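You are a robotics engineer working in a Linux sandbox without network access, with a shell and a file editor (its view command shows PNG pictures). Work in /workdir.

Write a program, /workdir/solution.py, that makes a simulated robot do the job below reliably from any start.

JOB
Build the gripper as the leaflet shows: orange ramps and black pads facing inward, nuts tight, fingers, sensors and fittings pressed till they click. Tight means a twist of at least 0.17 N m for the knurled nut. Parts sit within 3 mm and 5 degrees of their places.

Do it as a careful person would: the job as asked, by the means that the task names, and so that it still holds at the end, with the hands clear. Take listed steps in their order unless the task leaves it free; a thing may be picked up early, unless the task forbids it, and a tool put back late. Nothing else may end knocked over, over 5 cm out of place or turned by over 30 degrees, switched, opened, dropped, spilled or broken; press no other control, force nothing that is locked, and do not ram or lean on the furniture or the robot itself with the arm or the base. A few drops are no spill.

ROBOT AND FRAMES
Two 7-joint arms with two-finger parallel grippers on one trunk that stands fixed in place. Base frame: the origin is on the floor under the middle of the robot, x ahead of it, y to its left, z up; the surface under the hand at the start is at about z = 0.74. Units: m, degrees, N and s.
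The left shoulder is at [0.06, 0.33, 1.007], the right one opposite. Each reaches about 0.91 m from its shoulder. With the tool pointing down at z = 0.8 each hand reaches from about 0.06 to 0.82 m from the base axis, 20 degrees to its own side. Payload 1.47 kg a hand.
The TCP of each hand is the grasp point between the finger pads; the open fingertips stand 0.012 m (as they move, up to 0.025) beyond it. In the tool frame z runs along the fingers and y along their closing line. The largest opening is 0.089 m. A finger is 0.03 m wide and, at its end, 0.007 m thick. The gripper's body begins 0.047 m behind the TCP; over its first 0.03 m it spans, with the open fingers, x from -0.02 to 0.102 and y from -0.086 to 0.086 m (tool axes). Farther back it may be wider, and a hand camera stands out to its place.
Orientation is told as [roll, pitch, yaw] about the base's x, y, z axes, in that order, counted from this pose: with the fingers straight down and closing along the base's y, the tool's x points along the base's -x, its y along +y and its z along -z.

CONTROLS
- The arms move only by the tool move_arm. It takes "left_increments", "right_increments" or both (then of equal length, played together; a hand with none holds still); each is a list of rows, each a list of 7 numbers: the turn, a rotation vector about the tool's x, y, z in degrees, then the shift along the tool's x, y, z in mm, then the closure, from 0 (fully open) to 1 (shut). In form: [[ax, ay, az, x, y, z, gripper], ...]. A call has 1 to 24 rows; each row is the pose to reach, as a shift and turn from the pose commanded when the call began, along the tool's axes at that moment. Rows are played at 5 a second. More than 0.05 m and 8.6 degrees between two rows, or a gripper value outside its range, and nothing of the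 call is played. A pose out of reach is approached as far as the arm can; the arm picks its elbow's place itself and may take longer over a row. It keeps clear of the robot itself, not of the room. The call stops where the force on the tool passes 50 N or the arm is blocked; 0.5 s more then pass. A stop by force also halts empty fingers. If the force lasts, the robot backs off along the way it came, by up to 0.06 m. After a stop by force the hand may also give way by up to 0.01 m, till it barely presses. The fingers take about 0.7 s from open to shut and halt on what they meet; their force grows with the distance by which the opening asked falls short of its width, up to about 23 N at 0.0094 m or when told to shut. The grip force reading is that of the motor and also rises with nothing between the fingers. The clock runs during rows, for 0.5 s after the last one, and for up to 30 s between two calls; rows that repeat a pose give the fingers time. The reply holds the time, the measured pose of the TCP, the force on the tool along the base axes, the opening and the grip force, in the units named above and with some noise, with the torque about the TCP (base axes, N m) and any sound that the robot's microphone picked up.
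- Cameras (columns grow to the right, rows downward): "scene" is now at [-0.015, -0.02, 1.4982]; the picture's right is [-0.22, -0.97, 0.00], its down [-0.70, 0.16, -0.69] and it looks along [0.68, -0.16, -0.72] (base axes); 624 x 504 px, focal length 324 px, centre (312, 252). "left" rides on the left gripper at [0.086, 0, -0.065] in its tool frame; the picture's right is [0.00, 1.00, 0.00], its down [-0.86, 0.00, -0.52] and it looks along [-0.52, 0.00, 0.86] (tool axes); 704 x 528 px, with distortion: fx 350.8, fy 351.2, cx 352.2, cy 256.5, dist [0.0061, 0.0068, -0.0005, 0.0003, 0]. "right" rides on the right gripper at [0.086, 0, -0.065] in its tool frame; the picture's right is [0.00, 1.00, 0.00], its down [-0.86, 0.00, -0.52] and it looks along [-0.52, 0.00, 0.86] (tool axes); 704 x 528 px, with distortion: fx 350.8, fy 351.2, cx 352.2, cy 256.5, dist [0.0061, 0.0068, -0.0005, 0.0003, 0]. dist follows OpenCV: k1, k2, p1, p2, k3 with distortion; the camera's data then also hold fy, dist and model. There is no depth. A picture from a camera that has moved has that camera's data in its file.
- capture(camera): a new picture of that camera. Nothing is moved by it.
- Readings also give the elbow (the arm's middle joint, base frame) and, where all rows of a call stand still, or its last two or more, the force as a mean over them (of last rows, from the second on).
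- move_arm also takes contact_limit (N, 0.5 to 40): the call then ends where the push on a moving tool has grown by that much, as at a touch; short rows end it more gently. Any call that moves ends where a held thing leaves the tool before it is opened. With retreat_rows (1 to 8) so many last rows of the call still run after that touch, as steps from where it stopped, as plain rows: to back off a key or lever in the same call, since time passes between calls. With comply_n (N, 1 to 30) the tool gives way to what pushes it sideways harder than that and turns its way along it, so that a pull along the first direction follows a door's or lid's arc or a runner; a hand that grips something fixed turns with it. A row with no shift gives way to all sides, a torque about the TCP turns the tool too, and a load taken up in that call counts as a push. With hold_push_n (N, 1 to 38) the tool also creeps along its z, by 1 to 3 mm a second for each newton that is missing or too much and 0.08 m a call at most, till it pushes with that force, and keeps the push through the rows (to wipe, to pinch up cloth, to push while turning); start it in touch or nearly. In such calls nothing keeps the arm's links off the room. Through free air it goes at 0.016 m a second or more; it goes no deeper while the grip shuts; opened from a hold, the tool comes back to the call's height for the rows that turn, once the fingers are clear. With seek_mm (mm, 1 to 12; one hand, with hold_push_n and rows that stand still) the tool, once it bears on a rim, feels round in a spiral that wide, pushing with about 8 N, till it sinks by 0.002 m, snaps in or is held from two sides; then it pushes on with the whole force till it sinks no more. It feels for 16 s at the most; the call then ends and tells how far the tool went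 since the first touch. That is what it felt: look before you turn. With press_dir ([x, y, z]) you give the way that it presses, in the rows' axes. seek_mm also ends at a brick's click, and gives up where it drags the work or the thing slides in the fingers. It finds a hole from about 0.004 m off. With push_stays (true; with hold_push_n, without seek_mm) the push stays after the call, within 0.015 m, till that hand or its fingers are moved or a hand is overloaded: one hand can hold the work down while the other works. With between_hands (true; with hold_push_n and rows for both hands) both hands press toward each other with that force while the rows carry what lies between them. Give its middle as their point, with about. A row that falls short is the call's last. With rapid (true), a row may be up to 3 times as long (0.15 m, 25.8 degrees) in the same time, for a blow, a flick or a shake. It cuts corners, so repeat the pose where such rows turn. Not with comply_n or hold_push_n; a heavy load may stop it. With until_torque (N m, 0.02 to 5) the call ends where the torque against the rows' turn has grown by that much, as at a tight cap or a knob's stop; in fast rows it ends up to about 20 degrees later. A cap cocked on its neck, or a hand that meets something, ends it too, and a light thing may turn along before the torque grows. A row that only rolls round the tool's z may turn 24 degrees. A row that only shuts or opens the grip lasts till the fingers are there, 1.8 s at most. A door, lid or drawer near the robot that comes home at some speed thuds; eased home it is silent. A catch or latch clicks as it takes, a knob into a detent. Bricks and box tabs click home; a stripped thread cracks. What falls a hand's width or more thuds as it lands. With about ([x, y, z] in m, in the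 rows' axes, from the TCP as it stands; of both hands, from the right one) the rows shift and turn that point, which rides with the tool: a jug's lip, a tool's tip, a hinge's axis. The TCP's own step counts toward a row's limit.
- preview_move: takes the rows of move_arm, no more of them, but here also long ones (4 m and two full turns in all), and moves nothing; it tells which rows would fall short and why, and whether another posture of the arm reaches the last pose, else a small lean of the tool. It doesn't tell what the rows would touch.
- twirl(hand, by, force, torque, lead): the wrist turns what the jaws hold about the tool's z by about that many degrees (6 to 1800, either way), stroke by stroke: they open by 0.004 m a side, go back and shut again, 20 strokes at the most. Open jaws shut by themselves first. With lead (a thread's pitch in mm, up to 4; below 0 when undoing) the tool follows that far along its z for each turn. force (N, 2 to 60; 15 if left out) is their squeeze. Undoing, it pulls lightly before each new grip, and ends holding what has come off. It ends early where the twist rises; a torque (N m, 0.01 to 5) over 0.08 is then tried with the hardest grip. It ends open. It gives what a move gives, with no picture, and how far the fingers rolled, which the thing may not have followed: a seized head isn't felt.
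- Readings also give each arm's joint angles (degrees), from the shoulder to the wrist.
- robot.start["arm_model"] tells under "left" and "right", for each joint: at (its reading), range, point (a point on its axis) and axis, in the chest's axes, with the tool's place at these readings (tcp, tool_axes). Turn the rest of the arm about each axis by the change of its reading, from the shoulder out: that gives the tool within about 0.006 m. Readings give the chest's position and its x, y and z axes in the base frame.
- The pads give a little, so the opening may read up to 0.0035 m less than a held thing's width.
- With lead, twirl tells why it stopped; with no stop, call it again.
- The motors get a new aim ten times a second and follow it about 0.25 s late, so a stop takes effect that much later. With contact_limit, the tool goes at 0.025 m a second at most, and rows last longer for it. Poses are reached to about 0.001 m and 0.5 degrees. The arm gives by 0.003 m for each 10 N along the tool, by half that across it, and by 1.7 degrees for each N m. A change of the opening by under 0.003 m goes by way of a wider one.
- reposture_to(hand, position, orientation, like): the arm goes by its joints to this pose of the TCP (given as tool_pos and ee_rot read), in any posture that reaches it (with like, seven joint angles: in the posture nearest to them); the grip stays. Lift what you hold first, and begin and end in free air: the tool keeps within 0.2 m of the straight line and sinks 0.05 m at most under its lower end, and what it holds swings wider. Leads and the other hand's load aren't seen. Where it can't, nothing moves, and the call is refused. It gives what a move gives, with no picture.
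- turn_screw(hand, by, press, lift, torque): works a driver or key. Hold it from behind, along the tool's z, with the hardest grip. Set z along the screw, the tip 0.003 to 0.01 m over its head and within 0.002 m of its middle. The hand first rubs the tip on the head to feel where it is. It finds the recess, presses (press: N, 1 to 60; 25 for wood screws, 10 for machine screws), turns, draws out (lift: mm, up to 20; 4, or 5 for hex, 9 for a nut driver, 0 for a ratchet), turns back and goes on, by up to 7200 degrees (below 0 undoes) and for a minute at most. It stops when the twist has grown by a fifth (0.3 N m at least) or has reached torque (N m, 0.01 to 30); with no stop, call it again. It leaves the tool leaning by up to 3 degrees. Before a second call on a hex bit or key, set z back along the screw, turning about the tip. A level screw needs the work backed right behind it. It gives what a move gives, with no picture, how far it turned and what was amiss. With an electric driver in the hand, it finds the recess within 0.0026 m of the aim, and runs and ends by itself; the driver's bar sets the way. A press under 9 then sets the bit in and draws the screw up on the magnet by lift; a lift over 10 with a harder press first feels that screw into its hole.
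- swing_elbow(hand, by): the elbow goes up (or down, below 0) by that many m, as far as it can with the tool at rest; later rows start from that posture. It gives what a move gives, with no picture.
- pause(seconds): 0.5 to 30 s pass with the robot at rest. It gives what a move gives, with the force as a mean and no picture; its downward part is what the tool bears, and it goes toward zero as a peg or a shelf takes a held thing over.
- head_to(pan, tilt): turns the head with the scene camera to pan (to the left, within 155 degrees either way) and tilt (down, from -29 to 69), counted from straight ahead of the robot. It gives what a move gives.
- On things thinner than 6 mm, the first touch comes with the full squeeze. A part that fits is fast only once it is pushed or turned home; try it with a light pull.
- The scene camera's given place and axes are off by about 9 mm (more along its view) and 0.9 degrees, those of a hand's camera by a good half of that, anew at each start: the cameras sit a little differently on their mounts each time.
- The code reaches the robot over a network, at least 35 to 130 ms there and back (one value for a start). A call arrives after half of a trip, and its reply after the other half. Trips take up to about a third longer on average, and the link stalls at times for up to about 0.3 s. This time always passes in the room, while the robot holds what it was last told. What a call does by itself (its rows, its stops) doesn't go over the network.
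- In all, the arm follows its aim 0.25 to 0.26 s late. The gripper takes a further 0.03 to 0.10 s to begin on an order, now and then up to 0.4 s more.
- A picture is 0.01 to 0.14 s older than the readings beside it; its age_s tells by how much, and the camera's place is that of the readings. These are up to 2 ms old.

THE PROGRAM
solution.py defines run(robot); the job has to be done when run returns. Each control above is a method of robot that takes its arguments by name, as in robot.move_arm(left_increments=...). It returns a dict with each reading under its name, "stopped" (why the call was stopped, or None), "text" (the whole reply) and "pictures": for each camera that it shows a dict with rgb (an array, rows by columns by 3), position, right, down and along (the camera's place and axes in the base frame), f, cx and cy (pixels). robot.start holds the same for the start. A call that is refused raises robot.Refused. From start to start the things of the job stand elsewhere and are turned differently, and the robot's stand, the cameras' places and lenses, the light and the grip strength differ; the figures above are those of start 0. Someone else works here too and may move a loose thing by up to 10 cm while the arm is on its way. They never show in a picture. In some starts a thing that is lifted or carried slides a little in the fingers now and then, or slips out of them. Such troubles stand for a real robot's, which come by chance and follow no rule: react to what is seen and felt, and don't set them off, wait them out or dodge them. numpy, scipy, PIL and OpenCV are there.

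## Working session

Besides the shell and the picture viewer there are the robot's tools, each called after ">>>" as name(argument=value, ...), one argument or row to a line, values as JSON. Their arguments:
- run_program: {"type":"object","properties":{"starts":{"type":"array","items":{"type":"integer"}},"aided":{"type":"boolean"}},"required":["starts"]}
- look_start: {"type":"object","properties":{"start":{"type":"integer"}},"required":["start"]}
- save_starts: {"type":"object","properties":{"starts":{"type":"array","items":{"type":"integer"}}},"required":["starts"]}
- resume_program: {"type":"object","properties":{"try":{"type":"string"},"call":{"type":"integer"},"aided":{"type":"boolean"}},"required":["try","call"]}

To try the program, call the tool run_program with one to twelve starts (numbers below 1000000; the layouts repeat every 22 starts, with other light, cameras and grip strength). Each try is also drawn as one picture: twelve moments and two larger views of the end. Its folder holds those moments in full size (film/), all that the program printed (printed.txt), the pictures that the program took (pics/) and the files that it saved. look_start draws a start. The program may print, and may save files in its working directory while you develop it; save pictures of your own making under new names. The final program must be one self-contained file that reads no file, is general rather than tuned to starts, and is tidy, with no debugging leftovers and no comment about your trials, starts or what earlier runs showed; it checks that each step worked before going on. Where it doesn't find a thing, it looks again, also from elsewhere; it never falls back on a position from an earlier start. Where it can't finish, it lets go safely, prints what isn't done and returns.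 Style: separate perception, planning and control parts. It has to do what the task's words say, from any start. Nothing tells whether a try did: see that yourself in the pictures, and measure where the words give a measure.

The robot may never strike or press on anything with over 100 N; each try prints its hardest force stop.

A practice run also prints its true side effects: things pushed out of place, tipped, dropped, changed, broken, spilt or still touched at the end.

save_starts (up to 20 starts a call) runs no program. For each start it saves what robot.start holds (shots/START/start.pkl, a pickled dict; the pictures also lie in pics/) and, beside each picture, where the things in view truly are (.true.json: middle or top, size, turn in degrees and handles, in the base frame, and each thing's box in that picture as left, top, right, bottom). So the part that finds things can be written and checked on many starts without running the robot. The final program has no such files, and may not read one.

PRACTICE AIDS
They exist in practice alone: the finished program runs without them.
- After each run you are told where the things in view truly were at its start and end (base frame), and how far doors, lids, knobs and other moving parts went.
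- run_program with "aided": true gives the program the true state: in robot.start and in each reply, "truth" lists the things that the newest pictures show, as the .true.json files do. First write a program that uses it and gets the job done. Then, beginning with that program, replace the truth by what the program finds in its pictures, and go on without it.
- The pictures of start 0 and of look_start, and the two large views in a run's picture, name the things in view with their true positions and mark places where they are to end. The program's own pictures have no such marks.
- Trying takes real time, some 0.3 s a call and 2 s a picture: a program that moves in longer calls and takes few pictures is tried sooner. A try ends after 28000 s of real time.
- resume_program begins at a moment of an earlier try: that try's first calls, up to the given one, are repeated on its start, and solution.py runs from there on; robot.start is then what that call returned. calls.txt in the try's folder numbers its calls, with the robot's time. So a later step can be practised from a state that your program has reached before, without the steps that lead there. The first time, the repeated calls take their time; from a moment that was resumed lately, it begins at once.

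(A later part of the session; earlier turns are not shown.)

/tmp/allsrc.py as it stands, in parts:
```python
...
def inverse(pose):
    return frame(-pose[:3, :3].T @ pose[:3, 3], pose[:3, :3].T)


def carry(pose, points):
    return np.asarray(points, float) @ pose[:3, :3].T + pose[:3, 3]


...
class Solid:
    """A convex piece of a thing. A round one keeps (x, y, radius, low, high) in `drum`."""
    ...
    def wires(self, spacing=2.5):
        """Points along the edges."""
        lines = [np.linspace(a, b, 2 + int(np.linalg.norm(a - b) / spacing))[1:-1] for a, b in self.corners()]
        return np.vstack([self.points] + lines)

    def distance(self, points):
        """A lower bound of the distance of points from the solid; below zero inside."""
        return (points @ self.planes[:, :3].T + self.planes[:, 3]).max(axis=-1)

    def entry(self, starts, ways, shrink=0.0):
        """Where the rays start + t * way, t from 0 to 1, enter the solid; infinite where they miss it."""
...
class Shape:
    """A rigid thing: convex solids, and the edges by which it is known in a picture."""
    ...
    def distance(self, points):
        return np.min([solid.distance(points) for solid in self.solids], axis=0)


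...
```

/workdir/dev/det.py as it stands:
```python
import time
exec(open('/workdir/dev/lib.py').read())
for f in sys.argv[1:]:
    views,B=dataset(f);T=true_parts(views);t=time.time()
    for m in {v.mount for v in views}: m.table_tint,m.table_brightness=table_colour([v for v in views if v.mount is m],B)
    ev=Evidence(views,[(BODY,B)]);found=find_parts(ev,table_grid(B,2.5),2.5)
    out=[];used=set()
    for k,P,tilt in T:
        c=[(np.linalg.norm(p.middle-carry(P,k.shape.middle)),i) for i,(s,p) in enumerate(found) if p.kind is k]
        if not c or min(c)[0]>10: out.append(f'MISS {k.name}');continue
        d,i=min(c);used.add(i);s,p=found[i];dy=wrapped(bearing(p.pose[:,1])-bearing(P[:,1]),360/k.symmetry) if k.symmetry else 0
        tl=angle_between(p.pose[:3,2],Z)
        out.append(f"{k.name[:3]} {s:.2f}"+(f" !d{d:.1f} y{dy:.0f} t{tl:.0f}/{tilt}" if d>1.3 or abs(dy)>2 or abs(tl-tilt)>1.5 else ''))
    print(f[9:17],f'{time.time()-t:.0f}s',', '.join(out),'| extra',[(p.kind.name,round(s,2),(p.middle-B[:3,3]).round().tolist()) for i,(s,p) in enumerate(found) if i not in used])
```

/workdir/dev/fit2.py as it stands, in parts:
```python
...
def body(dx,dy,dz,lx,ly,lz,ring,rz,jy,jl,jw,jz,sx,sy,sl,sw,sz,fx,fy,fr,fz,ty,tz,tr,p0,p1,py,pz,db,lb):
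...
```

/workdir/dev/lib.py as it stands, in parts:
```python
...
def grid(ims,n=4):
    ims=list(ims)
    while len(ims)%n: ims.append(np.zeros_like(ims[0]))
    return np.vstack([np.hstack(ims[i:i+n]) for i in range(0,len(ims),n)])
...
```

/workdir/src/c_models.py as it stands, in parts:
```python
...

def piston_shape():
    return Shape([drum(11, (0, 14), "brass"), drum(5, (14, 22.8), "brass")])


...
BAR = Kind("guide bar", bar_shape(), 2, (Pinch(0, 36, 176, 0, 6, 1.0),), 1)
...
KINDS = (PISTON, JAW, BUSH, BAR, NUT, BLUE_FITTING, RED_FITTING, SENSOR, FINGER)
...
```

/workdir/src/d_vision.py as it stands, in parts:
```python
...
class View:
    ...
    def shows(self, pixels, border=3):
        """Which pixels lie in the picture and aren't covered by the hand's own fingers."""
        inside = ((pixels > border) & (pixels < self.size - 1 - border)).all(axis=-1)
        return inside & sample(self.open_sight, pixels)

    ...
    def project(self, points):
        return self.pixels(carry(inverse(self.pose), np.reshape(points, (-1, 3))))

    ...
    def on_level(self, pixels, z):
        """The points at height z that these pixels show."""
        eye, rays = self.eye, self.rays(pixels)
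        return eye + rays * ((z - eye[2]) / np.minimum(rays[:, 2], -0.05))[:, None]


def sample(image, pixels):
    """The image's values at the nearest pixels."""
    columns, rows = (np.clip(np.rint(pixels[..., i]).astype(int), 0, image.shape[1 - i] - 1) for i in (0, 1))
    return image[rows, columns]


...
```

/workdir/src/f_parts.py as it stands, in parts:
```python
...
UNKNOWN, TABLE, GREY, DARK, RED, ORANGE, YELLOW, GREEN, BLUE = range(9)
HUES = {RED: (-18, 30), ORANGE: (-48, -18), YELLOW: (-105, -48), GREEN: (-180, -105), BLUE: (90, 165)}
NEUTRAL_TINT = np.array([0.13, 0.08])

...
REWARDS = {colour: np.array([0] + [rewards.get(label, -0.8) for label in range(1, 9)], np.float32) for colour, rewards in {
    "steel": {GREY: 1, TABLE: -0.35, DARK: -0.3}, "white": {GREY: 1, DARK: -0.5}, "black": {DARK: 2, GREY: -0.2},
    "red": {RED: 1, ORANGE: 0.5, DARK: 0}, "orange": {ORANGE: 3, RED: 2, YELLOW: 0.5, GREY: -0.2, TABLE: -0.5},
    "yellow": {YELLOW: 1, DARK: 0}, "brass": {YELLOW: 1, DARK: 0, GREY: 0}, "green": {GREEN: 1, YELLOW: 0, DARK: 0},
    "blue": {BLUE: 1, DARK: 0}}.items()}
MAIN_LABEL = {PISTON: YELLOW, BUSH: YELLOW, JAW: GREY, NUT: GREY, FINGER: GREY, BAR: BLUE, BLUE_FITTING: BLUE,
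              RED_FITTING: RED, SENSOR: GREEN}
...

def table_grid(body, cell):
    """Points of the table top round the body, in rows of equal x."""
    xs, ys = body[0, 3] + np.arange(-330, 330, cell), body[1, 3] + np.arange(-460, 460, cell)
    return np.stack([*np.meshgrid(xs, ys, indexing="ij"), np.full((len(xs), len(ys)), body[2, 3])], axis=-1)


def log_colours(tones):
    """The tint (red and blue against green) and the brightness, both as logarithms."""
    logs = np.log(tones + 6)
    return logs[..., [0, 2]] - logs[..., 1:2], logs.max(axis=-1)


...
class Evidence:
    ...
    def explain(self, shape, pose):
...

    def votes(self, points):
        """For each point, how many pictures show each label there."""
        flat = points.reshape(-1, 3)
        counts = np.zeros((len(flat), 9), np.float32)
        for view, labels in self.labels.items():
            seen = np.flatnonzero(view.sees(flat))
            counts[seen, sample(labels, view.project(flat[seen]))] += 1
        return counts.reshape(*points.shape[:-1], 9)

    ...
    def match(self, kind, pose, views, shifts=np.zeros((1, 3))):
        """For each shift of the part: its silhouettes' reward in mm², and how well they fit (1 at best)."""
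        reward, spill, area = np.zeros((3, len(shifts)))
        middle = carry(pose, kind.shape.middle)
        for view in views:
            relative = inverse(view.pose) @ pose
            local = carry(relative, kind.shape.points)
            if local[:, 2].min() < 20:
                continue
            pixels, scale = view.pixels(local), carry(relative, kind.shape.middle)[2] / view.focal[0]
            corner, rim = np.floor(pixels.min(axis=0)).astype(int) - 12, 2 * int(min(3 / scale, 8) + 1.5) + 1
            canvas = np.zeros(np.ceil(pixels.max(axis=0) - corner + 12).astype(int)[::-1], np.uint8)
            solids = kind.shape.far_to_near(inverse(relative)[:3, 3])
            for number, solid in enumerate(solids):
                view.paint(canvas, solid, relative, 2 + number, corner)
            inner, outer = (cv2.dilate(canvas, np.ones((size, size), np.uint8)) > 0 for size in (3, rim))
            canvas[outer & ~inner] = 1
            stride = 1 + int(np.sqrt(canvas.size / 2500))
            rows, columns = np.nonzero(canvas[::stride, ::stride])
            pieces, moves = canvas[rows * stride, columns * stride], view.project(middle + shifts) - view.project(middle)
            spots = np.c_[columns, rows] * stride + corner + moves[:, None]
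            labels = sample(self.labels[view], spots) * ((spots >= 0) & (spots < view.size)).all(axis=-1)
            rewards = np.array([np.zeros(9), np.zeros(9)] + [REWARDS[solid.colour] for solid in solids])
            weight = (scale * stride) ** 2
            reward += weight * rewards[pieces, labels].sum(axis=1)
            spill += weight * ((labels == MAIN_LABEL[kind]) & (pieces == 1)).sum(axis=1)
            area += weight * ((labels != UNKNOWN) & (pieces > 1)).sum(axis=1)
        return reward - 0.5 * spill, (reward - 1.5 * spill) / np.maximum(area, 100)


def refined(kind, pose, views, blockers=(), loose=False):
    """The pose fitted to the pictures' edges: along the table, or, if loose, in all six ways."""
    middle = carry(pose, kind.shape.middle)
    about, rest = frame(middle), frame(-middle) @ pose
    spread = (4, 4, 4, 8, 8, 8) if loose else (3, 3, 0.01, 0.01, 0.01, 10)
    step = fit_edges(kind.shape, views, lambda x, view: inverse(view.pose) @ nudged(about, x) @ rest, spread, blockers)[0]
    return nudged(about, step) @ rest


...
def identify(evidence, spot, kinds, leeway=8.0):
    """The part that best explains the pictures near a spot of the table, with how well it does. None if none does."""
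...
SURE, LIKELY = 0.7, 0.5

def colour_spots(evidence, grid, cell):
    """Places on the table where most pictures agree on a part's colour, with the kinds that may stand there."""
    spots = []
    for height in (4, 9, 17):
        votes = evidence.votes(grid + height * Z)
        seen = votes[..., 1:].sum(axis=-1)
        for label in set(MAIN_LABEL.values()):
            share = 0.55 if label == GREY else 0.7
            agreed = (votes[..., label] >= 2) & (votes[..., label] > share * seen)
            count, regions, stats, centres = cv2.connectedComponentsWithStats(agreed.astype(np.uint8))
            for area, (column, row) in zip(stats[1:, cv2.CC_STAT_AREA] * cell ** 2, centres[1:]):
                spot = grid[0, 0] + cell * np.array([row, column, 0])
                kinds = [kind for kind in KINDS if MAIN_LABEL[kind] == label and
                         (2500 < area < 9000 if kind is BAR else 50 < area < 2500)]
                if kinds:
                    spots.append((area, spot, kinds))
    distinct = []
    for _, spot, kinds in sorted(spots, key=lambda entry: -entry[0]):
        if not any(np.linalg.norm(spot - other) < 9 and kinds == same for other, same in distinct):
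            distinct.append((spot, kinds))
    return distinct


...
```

View /workdir/v/a.png

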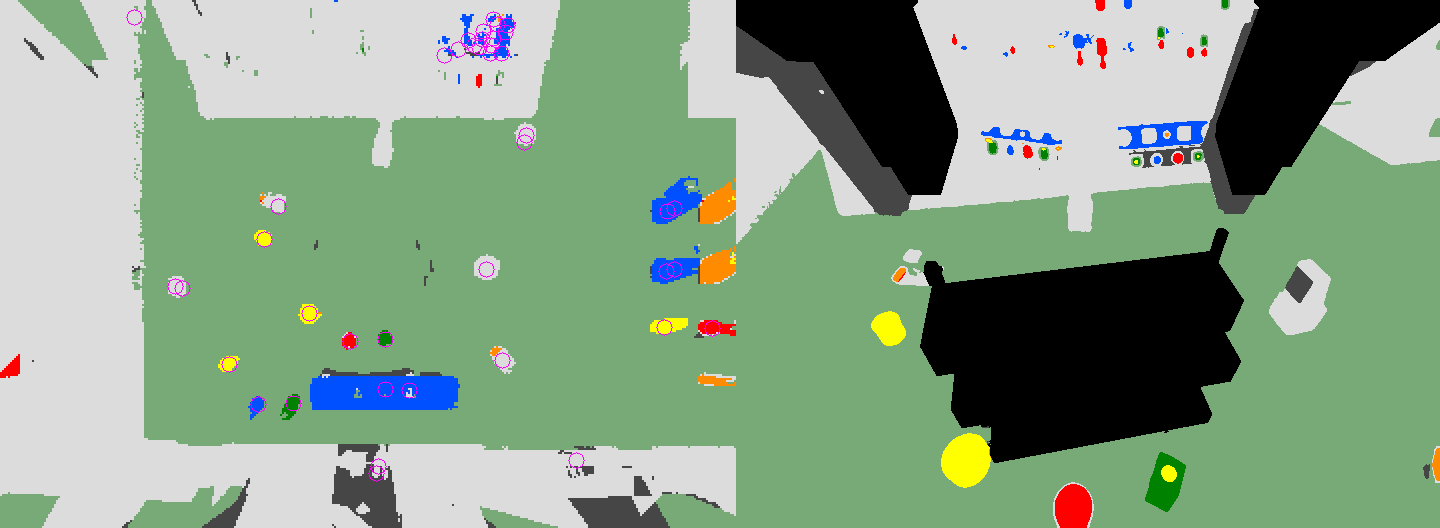

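```bash
cd /workdir; python - <<'E'
s=open('src/f_parts.py').read()
a=s.index("            pieces, moves = canvas");b=s.index("        return reward - 0.5 * spill")
s=s[:a]+'''            left, top = corner - REACH_PX
            patch = cv2.warpAffine(self.labels[view], np.array([[1.0, 0, -left], [0, 1, -top]]),
                                   tuple(np.array(canvas.shape[::-1]) + 2 * REACH_PX), flags=cv2.INTER_NEAREST)
            moves = np.clip(np.rint(view.project(middle + shifts) - view.project(middle)).astype(int) + REACH_PX, 0, 2 * REACH_PX)
            labels = patch.ravel()[(moves @ (1, patch.shape[1]))[:, None] + stride * (rows * patch.shape[1] + columns)]
            cases = labels + 9 * canvas[rows * stride, columns * stride] + 64 * np.arange(len(shifts))[:, None]
            areas = np.bincount(cases.ravel(), minlength=64 * len(shifts)).reshape(-1, 64) * (scale * stride) ** 2
            inside = areas[:, 18:18 + 9 * len(solids)]
            reward += inside @ np.concatenate([REWARDS[solid.colour] for solid in solids])
            area += inside.sum(axis=1) - inside[:, UNKNOWN::9].sum(axis=1)
            spill += areas[:, 9 + MAIN_LABEL[kind]]
'''+s[b:]
s=s.replace("NEUTRAL_TINT = np","REACH_PX = 48\nNEUTRAL_TINT = np")
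s=s.replace('''    def votes(self''','''    def confine(self, ground):
        """Drops the grey of whatever lies beyond the table's free top: floor, leaflets, other furniture."""
        for view, labels in self.labels.items():
            pixels = np.mgrid[1.5:view.size[1]:4, 1.5:view.size[0]:4][::-1].reshape(2, -1).T
            beyond = ~ground.holds(view.on_level(pixels, ground.z), 2).reshape(-(-view.size[1] // 4), -1)
            beyond = cv2.resize(beyond.astype(np.uint8), tuple(view.size), interpolation=cv2.INTER_NEAREST) > 0
            labels[beyond & (labels <= DARK)] = UNKNOWN

    def votes(self''')
a=s.index("def table_grid");b=s.index("def log_colours")
s=s[:a]+'''CELL = 2.5


def table_grid(body, cell=CELL):
    """Points of the table top round the body, in rows of equal x."""
    xs, ys = body[0, 3] + np.arange(-330, 330, cell), body[1, 3] + np.arange(-460, 460, cell)
    return np.stack([*np.meshgrid(xs, ys, indexing="ij"), np.full((len(xs), len(ys)), body[2, 3])], axis=-1)


'''+s[b:]
s=s.replace('''def refined(''','''class Ground:
    """A map of the table round the body: where its top is, and the leaflets that lean at the back."""

    def __init__(self, evidence, body):
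        self.grid, self.z = table_grid(body), body[2, 3]
        votes = evidence.votes(self.grid)
        green = (votes[..., TABLE] > 0.3 * votes[..., 1:].sum(axis=-1)).astype(np.uint8)
        green = cv2.morphologyEx(green, cv2.MORPH_OPEN, np.ones((3, 3), np.uint8))
        _, regions, stats, _ = cv2.connectedComponentsWithStats(green, connectivity=4)
        green = (regions == 1 + stats[1:, cv2.CC_STAT_AREA].argmax()).astype(np.uint8)
        top = cv2.fillConvexPoly(np.zeros_like(green), cv2.convexHull(cv2.findNonZero(green)), 1)
        columns = top.mean(axis=0) > 0.3
        behind = (self.grid[..., 0] > body[0, 3] + 100) & columns & (green == 0)
        behind = cv2.morphologyEx(behind.astype(np.uint8), cv2.MORPH_OPEN, np.ones((21, 21), np.uint8))
        count, regions, stats, _ = cv2.connectedComponentsWithStats(behind, connectivity=4)
        self.leaflets = []
        for number in range(1, count):
            region = regions == number
            front = int(np.percentile(region.argmax(axis=0)[region.any(axis=0)], 30))
            foot = self.grid[min(front + 6, len(top) - 1), region[min(front + 6, len(top) - 1)]]
            if len(foot) and stats[number, cv2.CC_STAT_TOP] + stats[number, cv2.CC_STAT_HEIGHT] == len(top):
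                self.leaflets.append(leaflet_shape(self.grid[front, 0, 0] - CELL, foot[:, 1].min(), foot[:, 1].max(), self.z))
                top[front:] &= ~region[front:]
        self.inset = cv2.distanceTransform(np.pad(top, 1), cv2.DIST_L2, 3)[1:-1, 1:-1] * CELL

    def holds(self, points, margin=0.0):
        """Which points lie over the table's top, at least so far from its edge."""
        return sample(self.inset, (points - self.grid[0, 0])[..., 1::-1] / CELL) > max(margin, CELL)

    def clutter(self, evidence, things):
        """Points of whatever else stands on the table: places through which no picture shows its top."""
        points, found = self.grid[self.holds(self.grid, 8)], [np.zeros((0, 3))]
        for height in (4, 9, 14, 20, 28, 36, 44, 52, 60):
            votes = evidence.votes(points + height * Z)
            solid = votes[:, TABLE + 1:].sum(axis=1)
            points = points[(solid >= 2) & (votes[:, TABLE] < 0.15 * solid)]
            found.append(points + height * Z)
        found = np.vstack(found)
        return found[np.min([shape.distance(carry(inverse(pose), found)) for shape, pose in things], axis=0) > 3]


def refined(''')
a=s.index("def colour_spots");s=s[:a]+'''def colour_spots(evidence, points):
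    """Places in a piece of the table's grid where the pictures agree on a part's colour, with the kinds that may be there."""
    spots = []
    for height in (4, 9, 15):
        votes = evidence.votes(points + height * Z)
        seen = votes[..., 1:].sum(axis=-1)
        for label, share in [(label, 0.75) for label in set(MAIN_LABEL.values())] + [(GREY, 0.5)]:
            agreed = (votes[..., label] >= 2) & (votes[..., label] > share * seen)
            _, _, stats, centres = cv2.connectedComponentsWithStats(agreed.astype(np.uint8))
            for area, (column, row) in zip(stats[1:, cv2.CC_STAT_AREA] * CELL ** 2, centres[1:]):
                kinds = [kind for kind in KINDS if MAIN_LABEL[kind] == label and
                         (2500 < area < 9000 if kind is BAR else 50 < area < 2500)]
                if kinds:
                    spots.append((kinds != [BAR], -share, -area, points[0, 0] + CELL * np.array([row, column, 0]), kinds))
    distinct = []
    for *_, spot, kinds in sorted(spots, key=lambda entry: entry[:3]):
        if not any(np.linalg.norm(spot - other) < 7 and kinds == same for other, same in distinct):
            distinct.append((spot, kinds))
    return distinct


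def find_parts(evidence, ground):
    """All loose parts that the pictures show on the table, with how well they show them; the clear ones first."""
    found = []
    for least in (SURE, LIKELY):
        for spot, kinds in colour_spots(evidence, ground.grid):
            taken = any(part.kind.shape.distance(carry(inverse(part.pose), spot + 9 * Z)) < 3 for _, part in found)
            if ground.holds(spot) and not taken:
                score, part = identify(evidence, spot, kinds)
                if score > least:
                    found.append((score, part))
                    evidence.explain(*part.thing)
    return found
'''
open('src/f_parts.py','w').write(s)
s=open('src/c_models.py').read()
s=s.replace('''def piston_shape''','''def leaflet_shape(foot, y_low, y_high, floor):
    """The room that a leaflet on its stand may take: it rises from its foot and leans back."""
    side = ((foot, floor), (foot + 130, floor + 290), (foot + 250, floor + 290), (foot + 250, floor))
    return Shape([Solid([(x, y, z) for x, z in side for y in (y_low, y_high)])], outlined=[])


def piston_shape''')
open('src/c_models.py','w').write(s)
s=open('src/d_vision.py').read()
s=s.replace("inside = ((pixels > border) & (pixels < self.size - 1 - border)).all(axis=-1)","columns, rows = pixels[..., 0], pixels[..., 1]\n        inside = (columns > border) & (rows > border) & (columns < self.size[0] - 1 - border) & (rows < self.size[1] - 1 - border)")
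open('src/d_vision.py','w').write(s)
s=open('dev/det.py').read()
s=s.replace("found=find_parts(ev,table_grid(B,2.5),2.5)","G=Ground(ev,B);ev.confine(G);found=find_parts(ev,G);cl=G.clutter(ev,ev.known)")
s+='''    im=np.stack([(G.inset>0)*90]*3,-1).astype('u1');ix=lambda p:tuple(np.clip(np.rint((p-G.grid[0,0])[:,:2]/CELL).astype(int),0,np.array(im.shape[:2])-1).T)
    for l in G.leaflets: im[ix(l.wires[l.wires[:,2]<G.z+1])]=(0,255,255)
    for sh,P in ev.known: im[ix(carry(P,sh.wires))]=(255,160,0)
    im[ix(cl)]=np.c_[cl[:,2]*0,(cl[:,2]-G.z)*4,cl[:,2]*0+255];cv2.imwrite('/tmp/map_'+f[14:17]+'.png',im[::-1,::-1])
    pickle.dump((B,[(KINDS.index(p.kind),p.pose) for s,p in found if s>.55],G.inset,[l.points for l in G.leaflets],cl),open('dev/scene_'+f[14:17]+'.pkl','wb'))
'''
open('dev/det.py','w').write(s)
E
export OPENBLAS_NUM_THREADS=1 OMP_NUM_THREADS=1; timeout 400 python dev/det.py runs/012_start11*/log.pkl runs/012_start123/log.pkl & timeout 400 python dev/det.py runs/012_start12[4-9]/log.pkl runs/012_start13*/log.pkl; wait; python -c "
import cv2,glob,numpy as np
i=[cv2.imread(f) for f in sorted(glob.glob('/tmp/map_*'))];i+=[i[0]*0]*2
cv2.imwrite('v/a.png',np.vstack([np.hstack(i[k:k+4]) for k in (0,4,8)]))"
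```

```text
start110 122s pis 0.81, gui 0.91, jaw 0.65, bus 0.95, jaw 0.68, fin 0.83, nut 0.87, sen 0.81 !d0.4 y-1 t0/4, blu 0.82, fin 0.82, nut 0.76, sen 0.91, red 0.89, bus 0.95 | extra []
start111 43s pis 0.79, gui 0.93, jaw 0.63, bus 0.93, jaw 0.73, bus 0.94, fin 0.83, nut 0.75, sen 0.83 !d1.4 y2 t0/0, blu 0.76, fin 0.81, nut 0.66, sen 0.76 !d0.7 y-2 t0/0, red 0.85 | extra []
start112 37s pis 0.82, gui 0.93, jaw 0.78, bus 0.96, MISS jaw, bus 0.95, fin 0.86, nut 0.79, sen 0.88, blu 0.85, fin 0.85, nut 0.75, sen 0.87, red 0.88 | extra []
start113 66s pis 0.79, gui 0.89, jaw 0.65, bus 0.98, jaw 0.80, bus 0.96, fin 0.87, nut 0.81, sen 0.86, blu 0.82, fin 0.85, nut 0.80, sen 0.93, red 0.87 | extra [('piston', np.float64(0.5), [-78.0, -375.0, 11.0]), ('red fitting', np.float64(0.52), [-81.0, -438.0, 13.0]), ('jaw', np.float64(0.55), [267.0, 234.0, 18.0])]
start123 32s pis 0.79, gui 0.95, jaw 0.81, bus 0.95, jaw 0.76, bus 0.92, fin 0.84, nut 0.85, sen 0.81, blu 0.74, fin 0.81, sen 0.76 !d0.9 y5 t0/0, red 0.84, nut 0.87 | extra [('piston', np.float64(0.5), [-77.0, -375.0, 11.0]), ('red fitting', np.float64(0.51), [-82.0, -439.0, 13.0])]
start124 98s pis 0.83, gui 0.90, jaw 0.64, bus 0.97, jaw 0.73, bus 0.92, fin 0.81, nut 0.71, sen 0.92, blu 0.87, fin 0.85, nut 0.73, sen 0.91, red 0.84 | extra [('red fitting', np.float64(0.5), [-80.0, -437.0, 13.0]), ('piston', np.float64(0.51), [-77.0, -375.0, 11.0]), ('red fitting', np.float64(0.54), [-80.0, -424.0, 13.0])]
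start126 107s pis 0.82, gui 0.89, jaw 0.57, bus 0.94, jaw 0.75, bus 0.97, fin 0.82, nut 0.70, sen 0.88 !d0.4 y-3 t0/0, blu 0.61, fin 0.84, nut 0.70, sen 0.78, red 0.87 | extra [('jaw', np.float64(0.58), [46.0, -453.0, 19.0])]
start127 63s pis 0.77, gui 0.88, jaw 0.66, bus 0.96, jaw 0.79, bus 0.96, fin 0.81, nut 0.72, sen 0.90, blu 0.84, fin 0.85, nut 0.86, sen 0.89, red 0.79 | extra [('piston', np.float64(0.53), [-77.0, -375.0, 11.0])]
start130 51s pis 0.82, gui 0.94, jaw 0.59, bus 0.94, jaw 0.53, bus 0.95, fin 0.78, nut 0.83, sen 0.89, blu 0.85, fin 0.80, nut 0.73, sen 0.78 !d0.5 y3 t0/0, red 0.87 | extra [('red fitting', np.float64(0.51), [-81.0, -439.0, 13.0]), ('piston', np.float64(0.52), [-78.0, -375.0, 11.0])]
start131 48s pis 0.79, gui 0.93, jaw 0.56, bus 0.92, jaw 0.76, bus 0.92, fin 0.77, nut 0.71, sen 0.86, blu 0.79, fin 0.83, nut 0.74, sen 0.83, red 0.88 | extra [('piston', np.float64(0.52), [-78.0, -375.0, 11.0]), ('red fitting', np.float64(0.56), [-81.0, -438.0, 13.0])]
```

View /workdir/v/a.png

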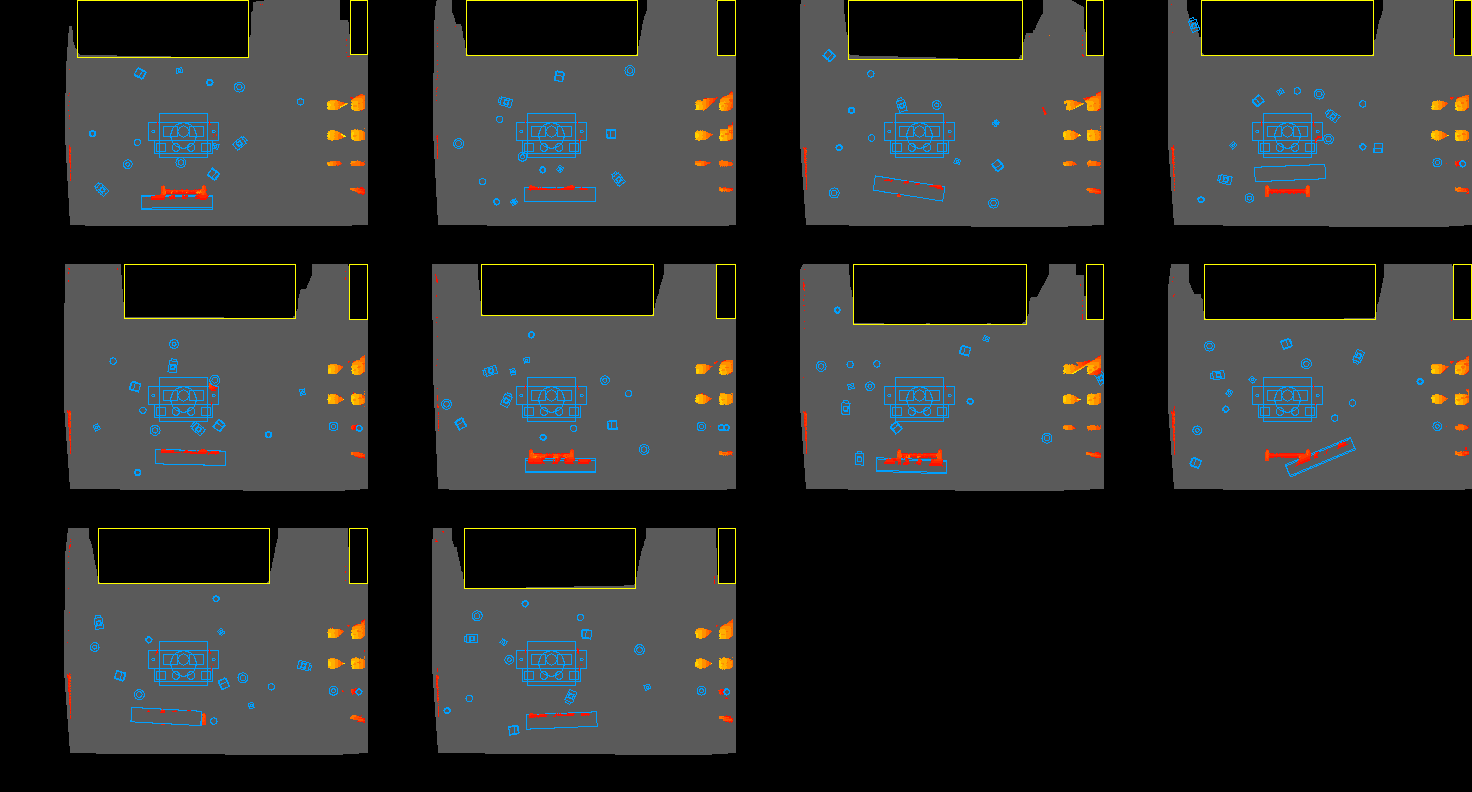

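```bash
cd /workdir; wc -l src/*.py dev/*.py; cat src/a_head.py src/b_geometry.py
```

```text
   15 src/a_head.py
  218 src/b_geometry.py
  169 src/c_models.py
  178 src/d_vision.py
   89 src/e_body.py
  275 src/f_parts.py
  114 src/g_space.py
   97 src/i_control.py
   26 dev/base.py
   16 dev/crops.py
   19 dev/det.py
   10 dev/e1.py
   40 dev/e2.py
   23 dev/e3.py
   33 dev/e4.py
   16 dev/fit1.py
   41 dev/fit2.py
   39 dev/fit3.py
   21 dev/fit4.py
   48 dev/lib.py
   30 dev/pfit.py
   45 dev/rough.py
   35 dev/s1.py
    2 dev/seat7.py
   10 dev/up.py
   60 dev/x.py
   20 dev/x1.py
 1689 total
"""Builds the parallel gripper of the leaflet with a two-armed robot.

Parts of this file: geometry, models of the kit, perception, planning, control, and the job itself.
Lengths are in mm and angles in degrees, except where the robot is called.
"""
import functools
import itertools
from dataclasses import dataclass, field

import cv2
import numpy as np
from scipy.optimize import least_squares
from scipy.spatial import ConvexHull
from scipy.spatial.transform import Rotation


# ======================================================================================================================
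# Geometry
# ======================================================================================================================

X, Y, Z = np.eye(3)


def unit(v):
    v = np.asarray(v, float)
    return v / np.maximum(np.linalg.norm(v, axis=-1, keepdims=True), 1e-12)


def turn(axis, degrees=1.0):
    """The rotation about an axis; the axis' length multiplies the angle."""
    return cv2.Rodrigues(np.radians(np.asarray(axis, float) * degrees))[0]


def turn_vector(rotation):
    return Rotation.from_matrix(rotation).as_rotvec(degrees=True)


def frame(position=(0, 0, 0), rotation=None):
    pose = np.eye(4)
    pose[:3, 3] = position
    if rotation is not None:
        pose[:3, :3] = rotation
    return pose


def inverse(pose):
    return frame(-pose[:3, :3].T @ pose[:3, 3], pose[:3, :3].T)


def carry(pose, points):
    return np.asarray(points, float) @ pose[:3, :3].T + pose[:3, 3]


def shifted(pose, by):
    return frame(pose[:3, 3] + by, pose[:3, :3])


def nudged(pose, step):
    """The pose shifted by step[:3] and turned about its own origin by step[3:], both in the outer axes."""
    return frame(pose[:3, 3] + step[:3], turn(step[3:]) @ pose[:3, :3])


def gap_between(a, b):
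    """Distance and angle between two poses."""
    return np.linalg.norm(a[:3, 3] - b[:3, 3]), np.linalg.norm(turn_vector(a[:3, :3] @ b[:3, :3].T))


def blend(a, b, share):
    rotation = turn(turn_vector(b[:3, :3] @ a[:3, :3].T), share) @ a[:3, :3]
    return frame(a[:3, 3] + share * (b[:3, 3] - a[:3, 3]), rotation)


def angle_between(a, b):
    return np.degrees(np.arccos(np.clip(unit(a) @ unit(b), -1, 1)))


def bearing(vector):
    return np.degrees(np.arctan2(vector[1], vector[0]))


def wrapped(degrees, period=360.0):
    return (degrees + period / 2) % period - period / 2


DOWN = np.diag([-1.0, 1.0, -1.0])


def attitude(yaw, lean=(0, 0, 0)):
    """The tool's rotation: fingers down, turned by yaw, then leant by a level rotation vector."""
    return turn(lean) @ turn(Z, yaw) @ DOWN


def lean_of(axis):
    """The level rotation vector that takes the vertical to this axis."""
    return unit(np.cross(Z, axis)) * angle_between(Z, axis)


def yaw_and_lean(rotation):
    lean = lean_of(-rotation[:, 2])
    return bearing(-(turn(lean, -1) @ rotation)[:, 0]), lean


def circle_points(radius, z, x=0.0, y=0.0, count=20):
    angles = np.arange(count) * 2 * np.pi / count
    return np.c_[x + radius * np.cos(angles), y + radius * np.sin(angles), np.full(count, float(z))]


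def rectangle_points(xs, ys, z):
    return np.array([(xs[0], ys[0], z), (xs[1], ys[0], z), (xs[1], ys[1], z), (xs[0], ys[1], z)], float)


class Solid:
    """A convex piece of a thing. A round one keeps (x, y, radius, low, high) in `drum`."""

    def __init__(self, points, colour="steel", drum=None):
        self.points, self.colour, self.drum = np.asarray(points, float), colour, drum
        hull = ConvexHull(self.points)
        planes, self.volume = hull.equations, hull.volume
        repeated = np.tril(planes[:, :3] @ planes[:, :3].T > 0.99999, -1).any(axis=1)
        self.planes = planes[~repeated]

    def corners(self):
        """The sharp edges, as pairs of points."""
        on = np.abs(self.points @ self.planes[:, :3].T + self.planes[:, 3]) < 0.01
        shared = np.triu(on.astype(int) @ on.T.astype(int), 1)
        return [(self.points[i], self.points[j]) for i, j in np.argwhere(shared >= 2)]

    def wires(self, spacing=2.5):
        """Points along the edges."""
        lines = [np.linspace(a, b, 2 + int(np.linalg.norm(a - b) / spacing))[1:-1] for a, b in self.corners()]
        return np.vstack([self.points] + lines)

    def distance(self, points):
        """A lower bound of the distance of points from the solid; below zero inside."""
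        return (points @ self.planes[:, :3].T + self.planes[:, 3]).max(axis=-1)

    def entry(self, starts, ways, shrink=0.0):
        """Where the rays start + t * way, t from 0 to 1, enter the solid; infinite where they miss it."""
        depth = -(starts @ self.planes[:, :3].T + self.planes[:, 3] + shrink)
        rate = ways @ self.planes[:, :3].T
        rate[np.abs(rate) < 1e-9] = 1e-9
        t = depth / rate
        enter, leave = np.where(rate < 0, t, 0).max(axis=1), np.where(rate > 0, t, 1).min(axis=1)
        return np.where(np.maximum(enter, 0) < np.minimum(leave, 1), enter, np.inf)


def box(xs, ys, zs, colour="steel"):
    return Solid(list(itertools.product(xs, ys, zs)), colour)


def drum(radius, zs, colour="steel", x=0.0, y=0.0):
    return Solid(np.vstack([circle_points(radius, z, x, y) for z in zs]), colour, (x, y, radius, *zs))


def both(value):
    return -value, value


def line_mark(a, b, spacing, bright=(0, 0, 0)):
    """Samples of a straight edge: rows of point, tangent and the way to its brighter side (zero if unknown)."""
    count = max(1, int(round(np.linalg.norm(b - a) / spacing)))
    share = 0.08 + 0.84 * (np.arange(count)[:, None] + 0.5) / count
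    return np.c_[a + share * (b - a), np.tile(unit(b - a), (count, 1)), np.tile(bright, (count, 1))]


def circle_mark(radius, z, x=0.0, y=0.0, spacing=2.0, brighter_outside=0):
    points = circle_points(radius, z, x, y, max(12, int(2 * np.pi * radius / spacing)))
    outward = unit(points - (x, y, z))
    return np.c_[points, np.cross(Z, outward), brighter_outside * outward]


def rectangle_marks(xs, ys, z, spacing=2.0, brighter_outside=0):
    corners = rectangle_points(sorted(xs), sorted(ys), z)
    sides = zip(corners, np.roll(corners, -1, axis=0))
    return [line_mark(a, b, spacing, brighter_outside * np.cross(unit(b - a), Z)) for a, b in sides]


class Shape:
    """A rigid thing: convex solids, and the edges by which it is known in a picture."""

    def __init__(self, solids, marks=(), outlined=None, spacing=2.0):
        self.solids, self.spacing = list(solids), spacing
        outlined = self.solids if outlined is None else outlined
        self.drums = [solid.drum for solid in outlined if solid.drum]
        self.marks = list(marks)
        for solid in outlined:
            if solid.drum:
                x, y, radius, *heights = solid.drum
                self.marks += [circle_mark(radius, z, x, y, spacing) for z in heights]
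            else:
                self.marks += [line_mark(a, b, spacing) for a, b in solid.corners() if np.linalg.norm(a - b) > 3.5]
        self.samples = np.vstack(self.marks) if self.marks else np.zeros((0, 9))
        self.points = np.vstack([solid.points for solid in self.solids])
        self.wires = np.vstack([solid.wires() for solid in self.solids])
        self.middle = (self.points.min(axis=0) + self.points.max(axis=0)) / 2
        self.mass_centre = np.average([solid.points.mean(axis=0) for solid in self.solids], 0, [solid.volume for solid in self.solids])
        self.radius = np.linalg.norm(self.points - self.middle, axis=1).max()

    def edges(self, eye):
        """The edge samples that an eye at this point sees, with the flanks of round pieces."""
        samples = [self.samples]
        for x, y, radius, low, high in self.drums:
            distance = np.hypot(eye[0] - x, eye[1] - y)
            if distance > 1.5 * radius:
                for angle in np.arctan2(eye[1] - y, eye[0] - x) + np.array(both(np.arccos(radius / distance))):
                    foot = np.array([x + radius * np.cos(angle), y + radius * np.sin(angle), low])
                    samples.append(line_mark(foot, foot + (high - low) * Z, self.spacing))
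        samples = np.vstack(samples)
        return samples[~self.hides(samples[:, :3], eye, 0.15)]

    def hides(self, points, eye, shrink=0.0):
        ways = eye - points
        hidden = np.zeros(len(points), bool)
        nearest = np.clip(((self.middle - points) * ways).sum(axis=1) / (ways * ways).sum(axis=1), 0, 1)
        near = np.linalg.norm(points + nearest[:, None] * ways - self.middle, axis=1) < self.radius - min(shrink, 0)
        if near.any():
            for solid in self.solids:
                hidden[near] |= np.isfinite(solid.entry(points[near], ways[near], shrink))
        return hidden

    def distance(self, points):
        return np.min([solid.distance(points) for solid in self.solids], axis=0)


    def far_to_near(self, eye):
        """The solids in the order for painting: each one sits on a face of the solid that it touches."""
        order = [self.solids[0]]
        for solid in self.solids[1:]:
            centre = solid.points.mean(axis=0)
            host = min(order, key=lambda other: other.distance(centre))
            face = host.planes[(host.planes @ np.r_[centre, 1]).argmax()]
            order.insert(len(order) if face @ np.r_[eye, 1] > 0 else 0, solid)
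        return order
```

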